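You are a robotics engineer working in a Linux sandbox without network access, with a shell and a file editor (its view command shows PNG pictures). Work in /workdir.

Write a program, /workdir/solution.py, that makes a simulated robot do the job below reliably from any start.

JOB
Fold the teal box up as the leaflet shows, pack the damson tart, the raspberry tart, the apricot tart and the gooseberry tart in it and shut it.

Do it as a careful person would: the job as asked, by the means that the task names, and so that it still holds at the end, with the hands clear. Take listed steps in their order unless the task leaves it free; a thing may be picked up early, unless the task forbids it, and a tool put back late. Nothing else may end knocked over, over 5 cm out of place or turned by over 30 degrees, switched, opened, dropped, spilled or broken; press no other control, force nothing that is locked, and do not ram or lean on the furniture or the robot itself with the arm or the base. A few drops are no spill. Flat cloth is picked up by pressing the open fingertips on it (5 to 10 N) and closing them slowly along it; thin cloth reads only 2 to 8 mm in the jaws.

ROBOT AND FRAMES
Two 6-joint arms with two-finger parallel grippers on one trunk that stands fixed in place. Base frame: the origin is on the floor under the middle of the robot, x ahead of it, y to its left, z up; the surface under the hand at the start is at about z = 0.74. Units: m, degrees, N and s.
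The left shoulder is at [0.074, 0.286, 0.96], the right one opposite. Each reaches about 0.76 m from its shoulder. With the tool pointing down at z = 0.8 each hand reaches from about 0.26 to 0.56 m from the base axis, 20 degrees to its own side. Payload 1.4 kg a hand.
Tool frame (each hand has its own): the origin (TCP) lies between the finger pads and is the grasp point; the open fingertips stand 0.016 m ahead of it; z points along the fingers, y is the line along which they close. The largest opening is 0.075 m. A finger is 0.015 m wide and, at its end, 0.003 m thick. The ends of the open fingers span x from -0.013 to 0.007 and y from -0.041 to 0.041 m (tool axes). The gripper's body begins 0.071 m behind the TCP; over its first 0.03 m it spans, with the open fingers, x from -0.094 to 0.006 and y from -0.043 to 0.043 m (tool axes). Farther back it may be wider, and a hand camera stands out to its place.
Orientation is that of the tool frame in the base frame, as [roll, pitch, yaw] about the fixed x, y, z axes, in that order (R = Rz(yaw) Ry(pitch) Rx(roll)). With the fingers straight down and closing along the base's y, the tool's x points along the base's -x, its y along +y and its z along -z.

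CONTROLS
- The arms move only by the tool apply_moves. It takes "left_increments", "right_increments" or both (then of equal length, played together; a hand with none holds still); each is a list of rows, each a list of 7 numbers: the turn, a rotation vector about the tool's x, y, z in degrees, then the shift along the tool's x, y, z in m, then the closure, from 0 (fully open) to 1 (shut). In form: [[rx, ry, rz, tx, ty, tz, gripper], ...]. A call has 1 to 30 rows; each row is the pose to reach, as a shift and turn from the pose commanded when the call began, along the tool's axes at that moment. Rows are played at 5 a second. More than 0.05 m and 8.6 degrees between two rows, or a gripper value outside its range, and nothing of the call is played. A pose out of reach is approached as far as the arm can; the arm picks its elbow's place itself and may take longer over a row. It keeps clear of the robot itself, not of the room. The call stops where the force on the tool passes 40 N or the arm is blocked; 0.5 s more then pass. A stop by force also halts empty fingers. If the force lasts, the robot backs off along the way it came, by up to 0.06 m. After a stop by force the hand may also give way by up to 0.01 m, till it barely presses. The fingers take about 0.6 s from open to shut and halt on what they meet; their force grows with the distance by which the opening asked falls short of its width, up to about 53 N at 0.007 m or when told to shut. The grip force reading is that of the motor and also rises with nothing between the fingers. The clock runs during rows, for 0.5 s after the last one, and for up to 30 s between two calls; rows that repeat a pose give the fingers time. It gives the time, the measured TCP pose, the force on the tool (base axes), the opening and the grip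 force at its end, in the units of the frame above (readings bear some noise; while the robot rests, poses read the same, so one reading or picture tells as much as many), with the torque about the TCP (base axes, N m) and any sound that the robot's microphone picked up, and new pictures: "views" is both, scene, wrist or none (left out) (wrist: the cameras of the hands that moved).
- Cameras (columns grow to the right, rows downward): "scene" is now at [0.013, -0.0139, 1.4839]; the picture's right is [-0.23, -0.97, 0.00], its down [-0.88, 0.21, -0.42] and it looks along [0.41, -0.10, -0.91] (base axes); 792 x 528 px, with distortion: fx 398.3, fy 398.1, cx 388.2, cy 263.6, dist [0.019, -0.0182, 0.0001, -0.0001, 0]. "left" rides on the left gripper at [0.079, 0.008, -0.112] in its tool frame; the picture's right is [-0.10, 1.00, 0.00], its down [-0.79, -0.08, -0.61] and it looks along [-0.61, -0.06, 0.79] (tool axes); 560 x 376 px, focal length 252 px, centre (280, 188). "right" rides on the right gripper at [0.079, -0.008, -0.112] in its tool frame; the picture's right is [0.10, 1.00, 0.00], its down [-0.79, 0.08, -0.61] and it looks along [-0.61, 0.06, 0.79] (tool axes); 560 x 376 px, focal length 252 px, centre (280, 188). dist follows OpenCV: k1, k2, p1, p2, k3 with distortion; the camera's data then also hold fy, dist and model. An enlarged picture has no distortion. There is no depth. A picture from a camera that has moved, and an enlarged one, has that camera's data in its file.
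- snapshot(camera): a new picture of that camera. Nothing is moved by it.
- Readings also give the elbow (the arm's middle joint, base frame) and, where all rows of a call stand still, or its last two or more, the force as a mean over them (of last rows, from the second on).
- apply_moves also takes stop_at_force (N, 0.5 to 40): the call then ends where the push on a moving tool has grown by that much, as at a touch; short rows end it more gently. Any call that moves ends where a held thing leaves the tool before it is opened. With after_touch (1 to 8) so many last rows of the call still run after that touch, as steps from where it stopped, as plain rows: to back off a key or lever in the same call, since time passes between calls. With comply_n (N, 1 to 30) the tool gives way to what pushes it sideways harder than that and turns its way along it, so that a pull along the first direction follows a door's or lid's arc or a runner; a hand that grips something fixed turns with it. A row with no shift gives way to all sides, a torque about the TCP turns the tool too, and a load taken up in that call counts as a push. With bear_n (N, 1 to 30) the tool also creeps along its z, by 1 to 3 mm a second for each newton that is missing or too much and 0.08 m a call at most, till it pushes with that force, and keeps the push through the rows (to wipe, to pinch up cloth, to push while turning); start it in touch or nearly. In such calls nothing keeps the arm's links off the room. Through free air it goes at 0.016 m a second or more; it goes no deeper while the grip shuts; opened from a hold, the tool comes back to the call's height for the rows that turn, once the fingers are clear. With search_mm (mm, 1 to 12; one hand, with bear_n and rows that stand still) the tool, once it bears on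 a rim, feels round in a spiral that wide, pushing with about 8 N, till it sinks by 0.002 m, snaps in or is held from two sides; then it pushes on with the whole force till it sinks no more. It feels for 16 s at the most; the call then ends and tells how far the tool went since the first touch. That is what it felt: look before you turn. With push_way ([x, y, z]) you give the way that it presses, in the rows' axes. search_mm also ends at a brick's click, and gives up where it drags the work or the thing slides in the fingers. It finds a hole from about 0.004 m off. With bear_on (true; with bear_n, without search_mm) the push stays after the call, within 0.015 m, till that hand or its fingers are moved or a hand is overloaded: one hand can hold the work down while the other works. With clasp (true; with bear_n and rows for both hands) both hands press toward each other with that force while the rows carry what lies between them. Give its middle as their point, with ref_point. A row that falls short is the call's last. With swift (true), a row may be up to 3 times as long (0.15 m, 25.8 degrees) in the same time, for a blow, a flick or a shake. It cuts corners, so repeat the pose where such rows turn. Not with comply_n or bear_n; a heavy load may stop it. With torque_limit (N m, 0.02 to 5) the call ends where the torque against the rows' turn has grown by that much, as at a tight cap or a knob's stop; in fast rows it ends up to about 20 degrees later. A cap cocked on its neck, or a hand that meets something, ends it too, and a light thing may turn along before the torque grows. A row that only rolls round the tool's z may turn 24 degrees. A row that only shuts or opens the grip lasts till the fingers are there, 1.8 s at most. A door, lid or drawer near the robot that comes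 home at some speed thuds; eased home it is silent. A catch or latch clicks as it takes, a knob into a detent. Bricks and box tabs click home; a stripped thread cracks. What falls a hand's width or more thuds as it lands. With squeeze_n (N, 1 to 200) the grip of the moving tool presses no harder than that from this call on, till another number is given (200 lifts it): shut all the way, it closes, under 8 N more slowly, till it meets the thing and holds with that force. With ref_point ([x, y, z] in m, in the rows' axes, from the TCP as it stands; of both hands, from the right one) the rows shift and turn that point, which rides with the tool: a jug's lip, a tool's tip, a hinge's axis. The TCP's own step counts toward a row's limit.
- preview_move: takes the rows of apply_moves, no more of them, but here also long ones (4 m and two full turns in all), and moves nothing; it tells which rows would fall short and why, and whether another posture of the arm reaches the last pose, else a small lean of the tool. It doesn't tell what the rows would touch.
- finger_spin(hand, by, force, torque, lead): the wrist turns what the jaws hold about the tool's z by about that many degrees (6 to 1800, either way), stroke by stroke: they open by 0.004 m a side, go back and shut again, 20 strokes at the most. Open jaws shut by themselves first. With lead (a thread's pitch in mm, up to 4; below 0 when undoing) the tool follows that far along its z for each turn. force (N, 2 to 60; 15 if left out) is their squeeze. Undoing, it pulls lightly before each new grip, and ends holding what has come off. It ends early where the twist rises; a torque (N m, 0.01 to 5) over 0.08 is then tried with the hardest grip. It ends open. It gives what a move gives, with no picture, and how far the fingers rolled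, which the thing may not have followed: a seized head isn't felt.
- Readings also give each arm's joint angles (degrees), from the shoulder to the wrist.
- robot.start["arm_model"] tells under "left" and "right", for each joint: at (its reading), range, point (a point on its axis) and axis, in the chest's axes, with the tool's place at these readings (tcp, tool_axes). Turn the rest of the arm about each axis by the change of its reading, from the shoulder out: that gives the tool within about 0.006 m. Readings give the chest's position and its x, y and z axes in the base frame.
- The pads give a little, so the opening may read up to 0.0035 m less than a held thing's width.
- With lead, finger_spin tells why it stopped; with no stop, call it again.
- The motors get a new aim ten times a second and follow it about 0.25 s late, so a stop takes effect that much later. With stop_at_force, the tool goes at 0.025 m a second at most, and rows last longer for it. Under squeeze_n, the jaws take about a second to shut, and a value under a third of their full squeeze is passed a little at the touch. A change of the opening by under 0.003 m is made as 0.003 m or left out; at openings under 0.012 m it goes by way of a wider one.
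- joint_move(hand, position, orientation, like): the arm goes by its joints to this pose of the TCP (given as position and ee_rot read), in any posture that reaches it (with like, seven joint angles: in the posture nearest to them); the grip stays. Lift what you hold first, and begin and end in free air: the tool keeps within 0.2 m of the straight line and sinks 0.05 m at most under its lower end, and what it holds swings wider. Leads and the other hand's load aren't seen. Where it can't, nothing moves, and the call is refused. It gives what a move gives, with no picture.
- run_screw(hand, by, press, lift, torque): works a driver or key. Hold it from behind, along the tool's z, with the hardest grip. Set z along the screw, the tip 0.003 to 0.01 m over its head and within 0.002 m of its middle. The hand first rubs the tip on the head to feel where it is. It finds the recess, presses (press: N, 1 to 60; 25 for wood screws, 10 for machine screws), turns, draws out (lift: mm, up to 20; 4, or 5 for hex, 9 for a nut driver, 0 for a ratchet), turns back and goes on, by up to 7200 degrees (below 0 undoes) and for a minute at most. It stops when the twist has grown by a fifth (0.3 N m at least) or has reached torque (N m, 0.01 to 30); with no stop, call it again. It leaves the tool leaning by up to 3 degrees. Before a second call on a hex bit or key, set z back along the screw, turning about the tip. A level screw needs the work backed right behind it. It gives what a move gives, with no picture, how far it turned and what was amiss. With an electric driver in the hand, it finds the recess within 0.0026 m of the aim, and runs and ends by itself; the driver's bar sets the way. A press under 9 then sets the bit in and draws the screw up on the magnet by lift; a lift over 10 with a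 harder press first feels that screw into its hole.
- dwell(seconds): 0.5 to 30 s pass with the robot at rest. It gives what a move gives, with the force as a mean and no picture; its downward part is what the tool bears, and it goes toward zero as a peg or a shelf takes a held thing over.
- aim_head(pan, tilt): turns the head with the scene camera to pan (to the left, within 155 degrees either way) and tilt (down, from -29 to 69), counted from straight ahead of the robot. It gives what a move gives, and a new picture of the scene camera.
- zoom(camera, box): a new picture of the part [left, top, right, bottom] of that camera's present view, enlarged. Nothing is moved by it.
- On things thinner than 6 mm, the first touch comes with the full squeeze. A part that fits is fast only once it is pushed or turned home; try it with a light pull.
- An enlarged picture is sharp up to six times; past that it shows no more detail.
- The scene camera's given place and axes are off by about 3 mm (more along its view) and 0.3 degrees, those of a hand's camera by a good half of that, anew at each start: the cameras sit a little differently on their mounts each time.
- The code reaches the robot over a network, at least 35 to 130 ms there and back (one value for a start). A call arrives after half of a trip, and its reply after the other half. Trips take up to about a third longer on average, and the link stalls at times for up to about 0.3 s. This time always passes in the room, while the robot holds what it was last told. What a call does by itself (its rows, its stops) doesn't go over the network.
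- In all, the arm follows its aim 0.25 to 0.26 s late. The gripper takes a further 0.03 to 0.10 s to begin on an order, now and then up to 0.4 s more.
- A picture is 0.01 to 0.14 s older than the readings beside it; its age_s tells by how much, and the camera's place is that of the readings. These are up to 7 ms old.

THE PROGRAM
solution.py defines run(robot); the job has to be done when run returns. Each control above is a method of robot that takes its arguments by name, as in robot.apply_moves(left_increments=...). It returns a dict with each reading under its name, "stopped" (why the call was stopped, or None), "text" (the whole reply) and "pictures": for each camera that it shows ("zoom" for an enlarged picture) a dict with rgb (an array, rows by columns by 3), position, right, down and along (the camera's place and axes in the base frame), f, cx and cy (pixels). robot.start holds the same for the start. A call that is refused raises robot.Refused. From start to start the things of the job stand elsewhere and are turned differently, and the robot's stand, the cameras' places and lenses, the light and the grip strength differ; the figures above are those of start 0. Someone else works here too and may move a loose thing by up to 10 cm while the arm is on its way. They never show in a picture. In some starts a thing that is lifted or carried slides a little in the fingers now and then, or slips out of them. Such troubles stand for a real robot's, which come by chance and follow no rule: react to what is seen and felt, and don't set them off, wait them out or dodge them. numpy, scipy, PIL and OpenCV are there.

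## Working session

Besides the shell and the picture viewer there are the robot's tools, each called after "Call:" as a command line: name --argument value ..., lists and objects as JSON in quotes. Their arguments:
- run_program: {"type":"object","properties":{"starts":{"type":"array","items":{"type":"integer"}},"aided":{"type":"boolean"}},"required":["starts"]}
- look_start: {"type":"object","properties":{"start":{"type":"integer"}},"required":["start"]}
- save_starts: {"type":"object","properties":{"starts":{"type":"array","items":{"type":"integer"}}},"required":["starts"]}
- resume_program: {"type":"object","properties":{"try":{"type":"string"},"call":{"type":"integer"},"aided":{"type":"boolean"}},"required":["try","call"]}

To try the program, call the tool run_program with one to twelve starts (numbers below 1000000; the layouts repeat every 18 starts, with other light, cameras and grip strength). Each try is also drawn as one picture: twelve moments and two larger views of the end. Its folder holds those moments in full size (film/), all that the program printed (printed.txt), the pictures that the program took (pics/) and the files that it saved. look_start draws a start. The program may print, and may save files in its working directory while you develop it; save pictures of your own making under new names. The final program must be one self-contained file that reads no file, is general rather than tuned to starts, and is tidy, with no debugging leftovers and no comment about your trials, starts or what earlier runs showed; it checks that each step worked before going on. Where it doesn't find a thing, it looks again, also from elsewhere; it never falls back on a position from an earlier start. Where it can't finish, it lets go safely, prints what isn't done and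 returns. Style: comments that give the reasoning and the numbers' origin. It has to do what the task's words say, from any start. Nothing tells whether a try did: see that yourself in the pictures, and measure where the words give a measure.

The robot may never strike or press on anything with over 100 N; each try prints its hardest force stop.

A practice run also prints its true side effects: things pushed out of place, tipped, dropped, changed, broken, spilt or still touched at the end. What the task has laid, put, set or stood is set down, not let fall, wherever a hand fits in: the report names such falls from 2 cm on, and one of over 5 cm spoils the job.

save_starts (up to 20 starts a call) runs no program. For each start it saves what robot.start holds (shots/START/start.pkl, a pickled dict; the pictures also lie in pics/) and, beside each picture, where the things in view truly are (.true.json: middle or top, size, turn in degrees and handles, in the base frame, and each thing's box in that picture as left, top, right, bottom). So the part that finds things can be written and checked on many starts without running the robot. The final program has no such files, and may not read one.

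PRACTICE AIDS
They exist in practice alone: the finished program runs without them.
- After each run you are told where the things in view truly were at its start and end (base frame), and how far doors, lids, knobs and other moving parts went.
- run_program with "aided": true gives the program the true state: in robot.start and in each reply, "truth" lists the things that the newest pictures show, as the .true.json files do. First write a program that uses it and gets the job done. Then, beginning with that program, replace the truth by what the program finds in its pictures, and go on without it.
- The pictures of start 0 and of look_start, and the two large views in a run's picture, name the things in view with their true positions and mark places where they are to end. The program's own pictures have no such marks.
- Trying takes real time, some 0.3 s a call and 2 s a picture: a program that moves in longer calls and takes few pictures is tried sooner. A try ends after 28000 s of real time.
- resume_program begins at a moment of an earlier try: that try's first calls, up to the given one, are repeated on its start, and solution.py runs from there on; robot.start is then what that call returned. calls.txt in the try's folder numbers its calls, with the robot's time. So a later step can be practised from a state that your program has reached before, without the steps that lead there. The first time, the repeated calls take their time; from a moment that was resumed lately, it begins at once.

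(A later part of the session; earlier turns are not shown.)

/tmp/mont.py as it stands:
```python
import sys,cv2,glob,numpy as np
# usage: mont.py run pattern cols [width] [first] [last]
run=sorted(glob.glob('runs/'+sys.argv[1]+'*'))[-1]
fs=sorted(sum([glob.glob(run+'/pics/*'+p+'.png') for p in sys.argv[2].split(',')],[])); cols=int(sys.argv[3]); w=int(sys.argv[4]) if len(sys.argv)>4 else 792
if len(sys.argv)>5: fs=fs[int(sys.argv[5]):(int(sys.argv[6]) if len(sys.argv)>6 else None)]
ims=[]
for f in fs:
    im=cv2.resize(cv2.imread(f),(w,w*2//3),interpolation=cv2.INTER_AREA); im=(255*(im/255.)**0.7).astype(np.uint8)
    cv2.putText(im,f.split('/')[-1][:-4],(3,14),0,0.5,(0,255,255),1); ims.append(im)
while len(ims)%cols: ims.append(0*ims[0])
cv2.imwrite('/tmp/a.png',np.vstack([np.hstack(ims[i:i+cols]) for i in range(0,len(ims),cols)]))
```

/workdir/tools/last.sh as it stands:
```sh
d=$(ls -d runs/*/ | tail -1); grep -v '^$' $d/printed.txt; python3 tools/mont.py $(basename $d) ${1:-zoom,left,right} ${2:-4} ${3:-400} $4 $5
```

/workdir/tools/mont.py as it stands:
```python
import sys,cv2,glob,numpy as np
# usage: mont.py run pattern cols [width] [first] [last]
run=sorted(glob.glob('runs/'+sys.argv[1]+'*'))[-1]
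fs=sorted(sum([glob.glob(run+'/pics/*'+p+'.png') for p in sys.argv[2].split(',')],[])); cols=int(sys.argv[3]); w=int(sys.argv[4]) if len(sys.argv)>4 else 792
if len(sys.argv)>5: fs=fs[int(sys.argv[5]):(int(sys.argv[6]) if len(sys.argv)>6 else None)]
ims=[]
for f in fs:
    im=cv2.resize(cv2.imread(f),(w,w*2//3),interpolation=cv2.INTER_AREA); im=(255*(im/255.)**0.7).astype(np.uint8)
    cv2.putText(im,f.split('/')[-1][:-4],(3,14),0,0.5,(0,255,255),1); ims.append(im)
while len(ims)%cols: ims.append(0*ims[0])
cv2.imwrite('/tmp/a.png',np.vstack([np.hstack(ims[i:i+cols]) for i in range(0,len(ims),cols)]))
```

```bash
cd /workdir; sh tools/last.sh zoom,left,right 4 400
```

```text
 l t9 [-144.2   32.5   26.4] e [0.4 0.3 1.7] [0.  0.2 0.2] F [-1. -0.  2.] o0.0   r t9 [ 48.1 -50.3  31.3] e [0.8 1.9 1.5] [0.2 0.1 0.1] F [-1.  0.  1.] o0.0     ([0.435, 0.058, 0.741], 6.0, 0)
touch r t11 [ 46.3 -51.7  21. ] e [0. 0. 0.] [0. 0. 0.] F [ 0.  0. -0.] o0.0 in row 6 (right hand): the force on the tool changed    ([0.435, 0.058, 0.742], 6.0, 0)
 r t12 [ 46.4 -51.6  19.5] e [0.1 0.1 4.5] [ 0.3 -0.  -0. ] F [6. 2. 4.] o0.0     ([0.435, 0.058, 0.741], 6.0, 0)
touch l t14 [-143.7   32.7   18.7] e [0. 0. 0.] [0. 0. 0.] F [ 0. -2.  1.] o0.0 in row 7 (left hand): the force on the tool changed     ([0.435, 0.058, 0.741], 6.0, 0)
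dz 3.98795024431095
(-128, 0.5) l t15 [-142.4   33.5   18.4] e [-5.7  1.3 -0.8] [0.3 1.3 0. ] F [-9.  2. 12.] o0.0     ([0.435, 0.058, 0.741], 6.0, 0)
(-120, 0.5) l t16 [-141.    34.4   17.8] e [-12.4   2.2  -1.4] [0.3 2.9 0.1] F [-15.  -1.  20.] o0.0     ([0.435, 0.058, 0.742], 6.0, 0)
(-114, 0.5) l t16 [-139.8   35.    17.6] e [-17.2   2.7  -1.6] [0.4 4.5 0. ] F [-16.   3.  25.] o0.0     ([0.435, 0.058, 0.742], 6.0, 0)
(-114, 3) l t17 [-139.8   34.8   18.3] e [-17.2   2.5  -3.4] [0.3 4.5 0. ] F [-11.  -2.  16.] o0.0     ([0.435, 0.058, 0.742], 6.0, 0)
(-114, 6) l t18 [-139.6   34.4   18.7] e [-17.    2.1  -6. ] [ 0.1  4.8 -0. ] F [-11.  -1.  11.] o0.0     ([0.435, 0.058, 0.741], 6.0, 0)
(-113, 10) l t19 [-126.2   34.2   25.2] e [-4.6  2.  -3.5] [ 0.3  1.4 -0.1] F [ 0. -2. -4.] o0.0     ([0.438, 0.06, 0.742], 4.0, 0)
(-110, 16) l t20 [-120.    30.2   33.4] e [-1.4 -2.  -1.3] [-0.4  0.4 -0.2] F [-1. -0. -3.] o0.0     ([0.438, 0.06, 0.742], 4.0, 0)
(-105, 22) l t21 [-114.6   30.6   38.8] e [-1.  -1.7 -1.9] [-0.3  0.3 -0.2] F [-2.  2. -0.] o0.0     ([0.438, 0.06, 0.742], 4.0, 0)
(-95, 28) l t22 [-103.8   30.3   45.4] e [-0.2 -1.9 -1.3] [-0.2  0.3 -0.1] F [ 0.  0. -2.] o0.0     ([0.438, 0.06, 0.742], 4.0, 0)
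(-82, 32) l t22 [-91.   31.6  51.1] e [-0.3 -0.7  0.5] [-0.2  0.4 -0.1] F [-2.  3.  1.] o0.0     ([0.438, 0.06, 0.742], 4.0, 0)
back l t23 [-145.6   34.3   48.8] e [-1.9  2.1 -1.9] [ 0.   0.1 -0.2] F [ 1. -4. -1.] o0.0     ([0.438, 0.06, 0.742], 4.0, 0)
back l t26 [-145.7   34.3   48.7] e [-2.   2.1 -2. ] [ 0.   0.2 -0.2] F [ 1. -3. -2.] o0.0     ([0.438, 0.06, 0.742], 4.0, 0)
```

View /tmp/a.png

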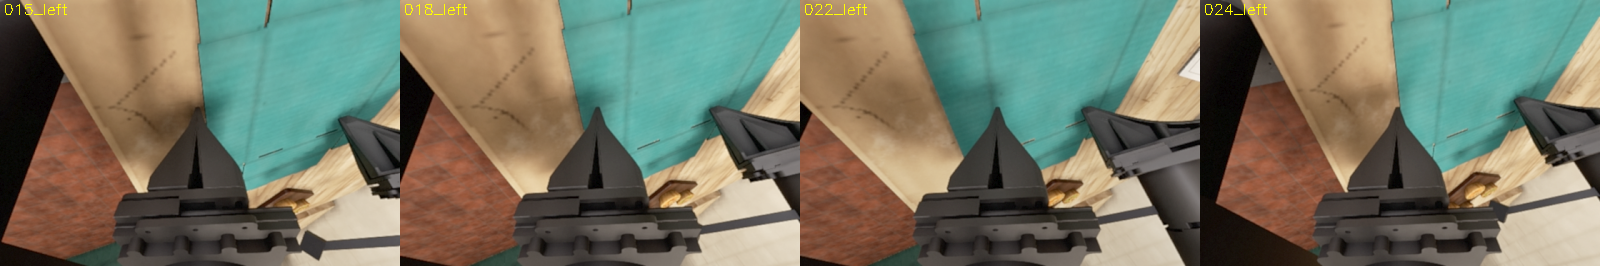

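```bash
cd /workdir && cat lib0.py lib1.py exp.py
```

```text
import numpy as np, cv2, json
from scipy.spatial.transform import Rotation as Rot
def rpy(a): return Rot.from_euler('xyz',a,degrees=True).as_matrix()
def to_rpy(R): return Rot.from_matrix(R).as_euler('xyz',degrees=True).tolist()
def rv(v): return Rot.from_rotvec(np.radians(v)).as_matrix()
def unit(v): v=np.asarray(v,float); return v/np.linalg.norm(v)
def axes(z,x):
    z=unit(z); x=unit(np.asarray(x,float)-z*np.dot(x,z)); return np.stack([x,np.cross(z,x),z],1)
class B:
    def __init__(s,robot):
        s.r=robot; s.last=robot.start; s.cmd={}; s.g={}
        for h in('left','right'):
            s.cmd[h]=s.pose(h); s.g[h]=round(float(np.clip(1-s.last[h+'_opening']/0.075,0,1)),2)
    def pose(s,h): return np.array(s.last[h+'_position']),rpy(s.last[h+'_ee_rot'])
    def jm(s,h,p,R):
        s.last=s.r.joint_move(hand=h,position=list(map(float,p)),orientation=to_rpy(R)); s.cmd[h]=(np.array(p,float),R)
    def rows(s,h,way,step):
        p0,R0=s.cmd[h]; out=[]; p,R,g=p0,R0,s.g[h]
        for w in way:
            q,Q=np.array(w[0],float),w[1]; gg=w[2] if len(w)>2 else g
            d=Rot.from_matrix(R.T@Q).as_rotvec()
            n=max(1,int(np.ceil(max(np.linalg.norm(q-p)/step,np.degrees(np.linalg.norm(d))/8)-1e-6)))
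            for i in range(1,n+1):
                t=i/n; out.append((p+(q-p)*t,R@Rot.from_rotvec(d*t).as_matrix(),g+(gg-g)*t))
            p,R,g=q,Q,gg
        return out
    def go(s,step=0.03,views='none',say='',**kw):
        rows={h:s.rows(h,kw.pop(h),step) for h in('left','right') if h in kw}
        n=max(map(len,rows.values()))
        for h in rows: rows[h]+=[rows[h][-1]]*(n-len(rows[h]))
        for i in range(0,n,30):
            a={}
            for h in rows:
                p0,R0=s.cmd[h]
                a[h+'_increments']=[[*map(float,np.degrees(Rot.from_matrix(R0.T@R).as_rotvec())),*map(float,R0.T@(p-p0)),float(g)] for p,R,g in rows[h][i:i+30]]
            s.last=s.r.apply_moves(views=views if i+30>=n else 'none',**a,**kw)
            for h in rows:
                p,R,g=rows[h][i:i+30][-1]; s.cmd[h]=(p,R); s.g[h]=g
                if s.last['stopped']: s.cmd[h]=s.pose(h)
            if s.last['stopped']: break
        for h in rows:
            p,R=s.pose(h)
            print(say,h,'t',s.last['clock'],'p',(p*1000).round(1),'err',((p-s.cmd[h][0])*1000).round(1),np.degrees(Rot.from_matrix(R@s.cmd[h][1].T).as_rotvec()).round(1),'F',s.last[h+'_force'],'o',s.last[h+'_opening'],(s.last['stopped'] or '')[:70],s.last.get('sound',''))
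        return s.last
def project(c,P):
    d=np.asarray(P,float)-c['position']
    z=d@c['along']; x=d@c['right']/z; y=d@c['down']/z
    if 'dist' in c:
        k1,k2,p1,p2,k3=c['dist']; r2=x*x+y*y; s=1+k1*r2+k2*r2*r2+k3*r2**3
        x,y=x*s+2*p1*x*y+p2*(r2+2*x*x),y*s+p1*(r2+2*y*y)+2*p2*x*y
    return np.stack([c['cx']+c['f']*x,c['cy']+c.get('fy',c['f'])*y],-1)
def zoom_at(robot,c,P,w):
    u,v=project(c,P); u=np.clip(u,w/2,792-w/2); v=np.clip(v,w/3,528-w/3)
    return robot.zoom(camera='scene',box=[int(u-w/2),int(v-w/3),int(u+w/2),int(v+w/3)])
def angles(r):
    return ' '.join('%s=%.0f'%(t['name'][9:].replace(' ','_'),t['now']) for t in r.get('truth',[]) if 'now' in t)+' '+' '.join(str((t['centre'],t['yaw'],t['tilt'])) for t in r.get('truth',[]) if t['name']=='teal box')
def ik(h,p,R):
    """joint angles (deg) [yaw, shoulder, elbow, wrist pitch, wrist yaw, roll] and the margin to the limits"""
    sy=1 if h=='left' else -1
    P5=np.asarray(p)-0.044*R[:,0]-0.1663*R[:,2]-np.array([0.06,0.3*sy,0.96])
    a=np.arctan2(P5[1],P5[0]); er=np.array([np.cos(a),np.sin(a),0]); et=np.array([-np.sin(a),np.cos(a),0])
    z=R[:,2]; ph=np.arctan2(-z[2],z@er)      # pitch of the wrist link below level
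    q5=np.degrees(np.arcsin(np.clip(z@et,-1,1)))
    r=P5@er-0.074*np.cos(ph)-0.02; hgt=P5[2]+0.074*np.sin(ph)
    L1,L2=0.264,0.2523; d=np.hypot(r,hgt)
    if d>L1+L2-0.002 or d<0.05: return None,-1000*(d-L1-L2+0.002)
    e1=np.arctan2(hgt,r)+np.arccos((L1*L1+d*d-L2*L2)/(2*L1*d))
    e2=np.arctan2(hgt-L1*np.sin(e1),r-L1*np.cos(e1))
    q2=90-np.degrees(e1); q3=np.degrees(e1-e2)+13.76; q4=np.degrees(ph)-(q2+q3-90)
    ax=-np.sin(ph)*er-np.cos(ph)*np.array([0,0,1.])
    q6=np.degrees(np.arctan2(np.cross(ax,R[:,0])@z,ax@R[:,0]))
    q=np.array([-sy*np.degrees(a),q2,q3,q4,90+sy*q5,-sy*q6])
    lo=np.array([-148,-88,2,-88,2,-118]); hi=np.array([173,118,175,88,178,118])
    return q,float(min((q-lo).min(),(hi-q).min()))
def fk(h,q,full=False):
    sy=1 if h=='left' else -1
    a=np.radians(-sy*q[0]); er=np.array([np.cos(a),np.sin(a),0]); et=np.array([-np.sin(a),np.cos(a),0]); ez=np.array([0,0,1.])
    d=lambda e:np.cos(np.radians(e))*er+np.sin(np.radians(e))*ez
    P1=np.array([0.06,0.3*sy,0.96]); P2=P1+0.02*er; P3=P2+0.264*d(90-q[1]); P4=P3+0.2523*d(90-q[1]-q[2]+13.76)
    u=d(90-q[1]-q[2]-q[3]); ax=d(-q[1]-q[2]-q[3]); P5=P4+0.074*u
    b=np.radians(sy*(q[4]-90)); z=u*np.cos(b)+et*np.sin(b)
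    x=rv(-sy*q[5]*z)@ax; R=np.stack([x,np.cross(z,x),z],1); p=P5+0.044*x+0.1663*z
    if full: return p,R,np.array([P1,P2,P3,P4,P5,P5]),np.array([-sy*ez,et,et,et,sy*np.cross(u,et),-sy*z])
    return p,R
ERR={'left':np.array([0.6,0.3,-0.21,2.55,1.52,0.86,10.39,1.54,-4.08,0.3,0.3,-4.9]),
     'right':np.array([1.54,-0.03,-0.29,-2.75,5.31,2.06,-11.3,1.69,-3.01,1.5,0.6,-2.3])}
def to_true(h,p,R):
    e=ERR[h]; q,_=ik(h,p,R); p,R=fk(h,q+e[:6]); return p+e[6:9]/1000+R@e[9:12]/1000,R
def to_read(h,p,R):
    e=ERR[h]; q,m=ik(h,p-e[6:9]/1000-R@e[9:12]/1000,R)
    if q is None: raise ValueError('out of reach')
    return fk(h,q-e[:6])
def margin(h,p,R):
    try: return ik(h,*to_read(h,p,R))[1]
    except ValueError: return -99
class T(B):
    """poses in box coordinates (mm): (point, R, opening mm)"""
    def __init__(s,robot,C,yaw):
        B.__init__(s,robot); s.C=np.array(C); s.RB=rv([0,0,yaw])
    def w(s,p,R): return s.C+s.RB@np.array(p)/1000,s.RB@R
    def bx(s,h,pose):
        p,R=to_true(h,*pose); return s.RB.T@(p-s.C)*1000,s.RB.T@R
    def now(s,h): return s.bx(h,s.pose(h))
    def aim(s,h): return s.bx(h,s.cmd[h])
    def j(s,h,p,R): s.jm(h,*to_read(h,*s.w(p,R)))
    def m(s,step=30,views='none',say='',**kw):
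        for h in('left','right'):
            if h in kw:
                ms=min(margin(h,*s.w(w[0],w[1])) for w in kw[h])
                if ms<2: print('MARGIN',h,ms)
                kw[h]=[(*to_read(h,*s.w(w[0],w[1])),)+((1-w[2]/75,) if len(w)>2 else ()) for w in kw[h]]
        import io,contextlib
        hs=[h for h in('left','right') if h in kw]
        with contextlib.redirect_stdout(io.StringIO()): r=s.go(step=step/1000,views=views,**kw)
        for h in hs:
            p,R=s.now(h); a,A=s.aim(h)
            print(say,h[0],'t%.0f'%r['clock'],p.round(1),'e',(p-a).round(1),np.degrees(Rot.from_matrix(R@A.T).as_rotvec()).round(1),'F',(s.RB.T@r[h+'_force']).round(0),'o%.1f'%(r[h+'_opening']*1000),(r['stopped'] or '')[8:60],[l for l in r['text'].split('\n') if 'sound' in l or 'click' in l] or '',end='')
            LOG.append((h,ik(h,*s.cmd[h])[0],ik(h,*s.pose(h))[0],r[h+'_force'],r[h+'_wrist_torque'],r['stopped']))
        nz(r); return r
    def touch(s,h,depth=30,f=10,**kw):
        p,R=s.aim(h); s.m(**{h:[(p-[0,0,depth],R)]},step=2,stop_at_force=f,say='touch',**kw); return s.now(h)[0]
    def rebox(s):
        t={t['name'][9:]:t for t in s.last['truth']}
        if '' in t:
            s.C=np.array([*t['']['centre'][:2],0.74]); s.RB=rv([0,0,t['']['yaw']])
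def nz(r): print(' ',' '.join('%s=%.0f'%(t['name'][9:].replace(' ','_'),t['now']) for t in r.get('truth',[]) if abs(t.get('now',0))>0.5),*[(t['centre'],t['yaw'],t['tilt']) for t in r.get('truth',[]) if t['name']=='teal box'])
def at(P,R,off): return np.array(P,float)-R@np.array(off,float)
np.set_printoptions(precision=1,suppress=True)
Z=np.array([0,0,1.])
LOG=[]
def arc(r,a,hx=-81.5): return np.array([hx-r*np.cos(np.radians(a)),0,1.5+r*np.sin(np.radians(a))])
def run(robot):
    b=T(robot,[.435,.0583,.74],5.62)
    Rr=axes([0.2,0.3,-1],[-1,-0.5,0]); pr=at([45,-50,3],Rr,[6,0,16])
    R=rv([0,-22,0])@axes([0,-0.2,-1],[0,1,0]); off=[6,2.5,16]; Y=np.array([0,35,0])
    p=at([-136,35,0],R,off)
    b.j('left',p+80*Z,R); b.j('right',pr+80*Z,Rr)
    b.m(left=[(p+10*Z,R,0)]*3,right=[(pr+10*Z,Rr,0)])
    q=b.touch('right'); b.m(right=[(q-6*Z,Rr)])
    q=b.touch('left'); dz=q[2]-p[2]; print('dz',dz); d=Y+dz*Z
    for x,z in ((-128,0.5),(-120,0.5),(-114,0.5),(-114,3),(-114,6),(-113,10),(-110,16),(-105,22),(-95,28),(-82,32)):
        b.m(left=[(at([x,0,z]+d,R,off),R)],say=str((x,z)),views='wrist' if z in(3,16,32) else 'none')
    b.m(left=[(at([-135,0,32]+d,R,off),R)],say='back')
    b.m(left=[(at([-135,0,32]+d,R,off),R)]*10,say='back',views='wrist')
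    print('\n'*1500)
```

```bash
cd /workdir && cat vis.py && cat tools/last.sh tools/mont.py tools/util.py && ls runs shots start0 start0/pics
```

```text
# ---- box model (mm) ----
def mirror(half): return half+[(-x,y) for x,y in half[::-1]]
def flip(poly): return [(-x,y) for x,y in poly[::-1]]
PANELS={'base':(None,None,None,mirror([(81.5,-86.6),(81.5,86.6)]))}
for _n,_s in (('R',1),('L',-1)):
    _f=(lambda p:p) if _s>0 else flip
    PANELS['side'+_n]=('base',(81.5*_s,0),(0,-_s),_f([(81.5,-83.2),(129.7,-83.2),(129.7,83.2),(81.5,83.2)]))
    PANELS['fear'+_n]=('side'+_n,(0,-83.2),(-1,0),_f([(84.2,-142.3),(117.8,-142.3),(127.7,-122.5),(127.7,-83.2),(84.2,-83.2)]))
    PANELS['bear'+_n]=('side'+_n,(0,83.2),(1,0),_f([(84.5,83.2),(127.7,83.2),(127.7,118.5),(117.8,138.2),(84.5,138.2)]))
PANELS['front']=('base',(0,-86.6),(-1,0),mirror([(83,-134.8),(83,-92),(81.5,-86.6)]))
PANELS['top']=('front',(0,-134.8),(-1,0),mirror([(79,-141.4),(79,-134.8)]))
PANELS['inner']=('top',(0,-141.4),(-1,0),mirror([(26.5,-186.8),(28.5,-189.8),(61,-189.8),(63,-186.8),(76,-186.8),(79,-141.4)]))
PANELS['back']=('base',(0,86.6),(1,0),mirror([(81.5,86.6),(81.5,135)]))
PANELS['lid']=('back',(0,135),(1,0),mirror([(77.7,135),(77.7,298)]))
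PANELS['flap']=('lid',(0,298),(1,0),mirror([(72.5,298),(61,337)]))
for _n,_s in (('R',1),('L',-1)):
    _f=(lambda p:p) if _s>0 else flip
    PANELS['wing'+_n]=('lid',(76.8*_s,0),(0,-_s),_f([(76.8,141.3),(85,142.5),(93,146.5),(102,155.5),(110,168.5),(117,185),(117,275),(76.8,290)]))
def frames(ang):
    """name -> (R,t): flat blank coordinates (mm, z=0 in the middle of the card) to box coordinates (z=0 on the table)"""
    out={}
    for n,(par,piv,ax,_) in PANELS.items():
        if par is None: out[n]=(np.eye(3),np.array([0,0,1.5])); continue
        R=rv(np.array([*ax,0.])*ang.get(n,0.)); c=np.array([*piv,0.]); Rp,tp=out[par]
        out[n]=(Rp@R,Rp@(c-R@c)+tp)
    return out
def _samples():
    out={}
    for n,(_,_,_,poly) in PANELS.items():
        P=np.array(poly,float); S=[]
        for a,b in zip(P,np.roll(P,-1,0)):
            L=np.linalg.norm(b-a)
            if L<6: continue
            t=(b-a)/L; k=max(1,int((L-4)/4))
            for u in (np.arange(k)+.5)/k*(L-4)+2: S.append([*(a+t*u),0,*t,0,t[1],-t[0],0])
        out[n]=np.array(S)
    for sx in(-1,1):
        for y,ny in((-77.4,-1),(-82.2,1)):
            out['base']=np.vstack([out['base']]+[[sx*x,y,0,1,0,0,0,ny,0] for x in range(30,61,4)])
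    return out
SAMPLES=_samples()
def inside(poly,xy):
    P=np.array(poly,float); Q=np.roll(P,-1,0); x,y=xy[:,:1],xy[:,1:2]
    with np.errstate(divide='ignore',invalid='ignore'):
        return (((P[:,1]>y)!=(Q[:,1]>y))&(x<P[:,0]+(y-P[:,1])*(Q[:,0]-P[:,0])/(Q[:,1]-P[:,1]))).sum(1)%2==1
def colours(rgb):
    f=cv2.GaussianBlur(rgb.astype(np.float32),(0,0),0.7); r,g,b=f[...,0],f[...,1],f[...,2]
    return np.dstack([g-r,(g-r)/(g+r+8),(r-b)/(r+b+8),np.log(g+4)])
def sample(img,uv):
    return cv2.remap(img,uv[...,0].astype(np.float32),uv[...,1].astype(np.float32),cv2.INTER_LINEAR,borderValue=(0,0,0,0))
d=$(ls -d runs/*/ | tail -1); grep -v '^$' $d/printed.txt; python3 tools/mont.py $(basename $d) ${1:-zoom,left,right} ${2:-4} ${3:-400} $4 $5
import sys,cv2,glob,numpy as np
# usage: mont.py run pattern cols [width] [first] [last]
run=sorted(glob.glob('runs/'+sys.argv[1]+'*'))[-1]
fs=sorted(sum([glob.glob(run+'/pics/*'+p+'.png') for p in sys.argv[2].split(',')],[])); cols=int(sys.argv[3]); w=int(sys.argv[4]) if len(sys.argv)>4 else 792
if len(sys.argv)>5: fs=fs[int(sys.argv[5]):(int(sys.argv[6]) if len(sys.argv)>6 else None)]
ims=[]
for f in fs:
    im=cv2.resize(cv2.imread(f),(w,w*2//3),interpolation=cv2.INTER_AREA); im=(255*(im/255.)**0.7).astype(np.uint8)
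    cv2.putText(im,f.split('/')[-1][:-4],(3,14),0,0.5,(0,255,255),1); ims.append(im)
while len(ims)%cols: ims.append(0*ims[0])
cv2.imwrite('/tmp/a.png',np.vstack([np.hstack(ims[i:i+cols]) for i in range(0,len(ims),cols)]))
import cv2,glob,json,numpy as np
def load(png):
    c=json.load(open(png[:-4]+'.json'))
    c={k:(np.array(v) if isinstance(v,list) else v) for k,v in c.items()}
    c['rgb']=cv2.imread(png)[:,:,::-1].copy()
    return c
def project(c,P):
    d=np.asarray(P,float)-c['position']
    z=d@c['along']; x=d@c['right']/z; y=d@c['down']/z
    if 'dist' in c:
        k1,k2,p1,p2,k3=c['dist']; r2=x*x+y*y; s=1+k1*r2+k2*r2*r2+k3*r2**3
        x,y=x*s+2*p1*x*y+p2*(r2+2*x*x),y*s+p1*(r2+2*y*y)+2*p2*x*y
    return np.stack([c['cx']+c['f']*x,c['cy']+c.get('fy',c['f'])*y],-1)
runs:
002_start2
003_start2
004_start2
005_start2
006_start2
007_start2
008_start2
009_start2
010_start2
011_start2
012_start2
013_start2
014_start2
015_start2

shots:
0
1
10
11
12
13
14
15
16
17
2
3
4
5
6
7
8
9

start0:
pics

start0/pics:
000_left.json
000_left.png
000_right.json
000_right.png
000_scene.json
000_scene.png
```

View /workdir/start0/pics/000_scene.png

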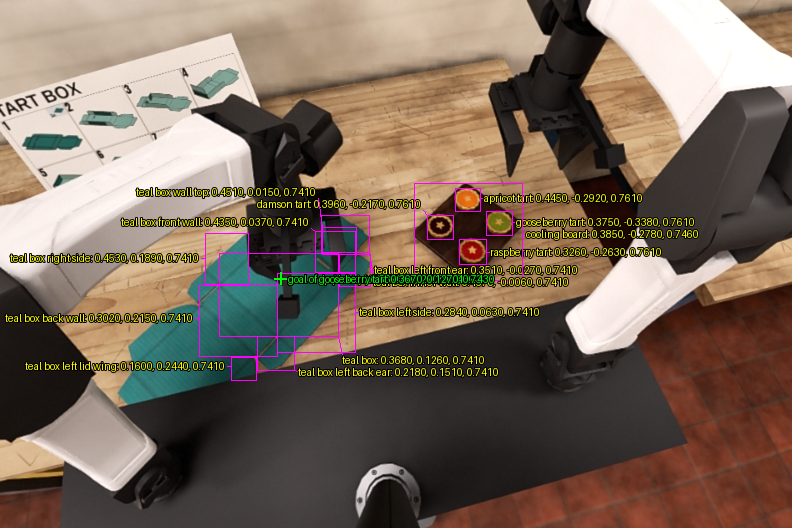

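```bash
cd /workdir && ls runs/002_start2/pics runs/003_start2/pics runs/015_start2 runs/015_start2/pics && sh tools/last.sh left,right 2 560
```

```text
runs/002_start2/pics:
000_left.json
000_left.png
000_right.json
000_right.png
000_scene.json
000_scene.png

runs/003_start2/pics:
000_left.json
000_left.png
000_right.json
000_right.png
000_scene.json
000_scene.png
003_scene.json
003_scene.png
004_zoom.json
004_zoom.png
005_zoom.json
005_zoom.png
006_zoom.json
006_zoom.png
007_zoom.json
007_zoom.png
008_zoom.json
008_zoom.png
009_scene.json
009_scene.png
010_zoom.json
010_zoom.png

runs/015_start2:
calls.txt
film
film.png
pics
printed.txt
solution.py

runs/015_start2/pics:
015_left.json
015_left.png
018_left.json
018_left.png
022_left.json
022_left.png
024_left.json
024_left.png
 l t9 [-144.2   32.5   26.4] e [0.4 0.3 1.7] [0.  0.2 0.2] F [-1. -0.  2.] o0.0   r t9 [ 48.1 -50.3  31.3] e [0.8 1.9 1.5] [0.2 0.1 0.1] F [-1.  0.  1.] o0.0     ([0.435, 0.058, 0.741], 6.0, 0)
touch r t11 [ 46.3 -51.7  21. ] e [0. 0. 0.] [0. 0. 0.] F [ 0.  0. -0.] o0.0 in row 6 (right hand): the force on the tool changed    ([0.435, 0.058, 0.742], 6.0, 0)
 r t12 [ 46.4 -51.6  19.5] e [0.1 0.1 4.5] [ 0.3 -0.  -0. ] F [6. 2. 4.] o0.0     ([0.435, 0.058, 0.741], 6.0, 0)
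touch l t14 [-143.7   32.7   18.7] e [0. 0. 0.] [0. 0. 0.] F [ 0. -2.  1.] o0.0 in row 7 (left hand): the force on the tool changed     ([0.435, 0.058, 0.741], 6.0, 0)
dz 3.98795024431095
(-128, 0.5) l t15 [-142.4   33.5   18.4] e [-5.7  1.3 -0.8] [0.3 1.3 0. ] F [-9.  2. 12.] o0.0     ([0.435, 0.058, 0.741], 6.0, 0)
(-120, 0.5) l t16 [-141.    34.4   17.8] e [-12.4   2.2  -1.4] [0.3 2.9 0.1] F [-15.  -1.  20.] o0.0     ([0.435, 0.058, 0.742], 6.0, 0)
(-114, 0.5) l t16 [-139.8   35.    17.6] e [-17.2   2.7  -1.6] [0.4 4.5 0. ] F [-16.   3.  25.] o0.0     ([0.435, 0.058, 0.742], 6.0, 0)
(-114, 3) l t17 [-139.8   34.8   18.3] e [-17.2   2.5  -3.4] [0.3 4.5 0. ] F [-11.  -2.  16.] o0.0     ([0.435, 0.058, 0.742], 6.0, 0)
(-114, 6) l t18 [-139.6   34.4   18.7] e [-17.    2.1  -6. ] [ 0.1  4.8 -0. ] F [-11.  -1.  11.] o0.0     ([0.435, 0.058, 0.741], 6.0, 0)
(-113, 10) l t19 [-126.2   34.2   25.2] e [-4.6  2.  -3.5] [ 0.3  1.4 -0.1] F [ 0. -2. -4.] o0.0     ([0.438, 0.06, 0.742], 4.0, 0)
(-110, 16) l t20 [-120.    30.2   33.4] e [-1.4 -2.  -1.3] [-0.4  0.4 -0.2] F [-1. -0. -3.] o0.0     ([0.438, 0.06, 0.742], 4.0, 0)
(-105, 22) l t21 [-114.6   30.6   38.8] e [-1.  -1.7 -1.9] [-0.3  0.3 -0.2] F [-2.  2. -0.] o0.0     ([0.438, 0.06, 0.742], 4.0, 0)
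(-95, 28) l t22 [-103.8   30.3   45.4] e [-0.2 -1.9 -1.3] [-0.2  0.3 -0.1] F [ 0.  0. -2.] o0.0     ([0.438, 0.06, 0.742], 4.0, 0)
(-82, 32) l t22 [-91.   31.6  51.1] e [-0.3 -0.7  0.5] [-0.2  0.4 -0.1] F [-2.  3.  1.] o0.0     ([0.438, 0.06, 0.742], 4.0, 0)
back l t23 [-145.6   34.3   48.8] e [-1.9  2.1 -1.9] [ 0.   0.1 -0.2] F [ 1. -4. -1.] o0.0     ([0.438, 0.06, 0.742], 4.0, 0)
back l t26 [-145.7   34.3   48.7] e [-2.   2.1 -2. ] [ 0.   0.2 -0.2] F [ 1. -3. -2.] o0.0     ([0.438, 0.06, 0.742], 4.0, 0)
```

```bash
cd /workdir && python3 tools/mont.py 003 zoom,scene 3 640 1 && cp /tmp/a.png /tmp/b.png && sh tools/last.sh left,right 2 560 >/dev/null
```

```text
(no output)
```

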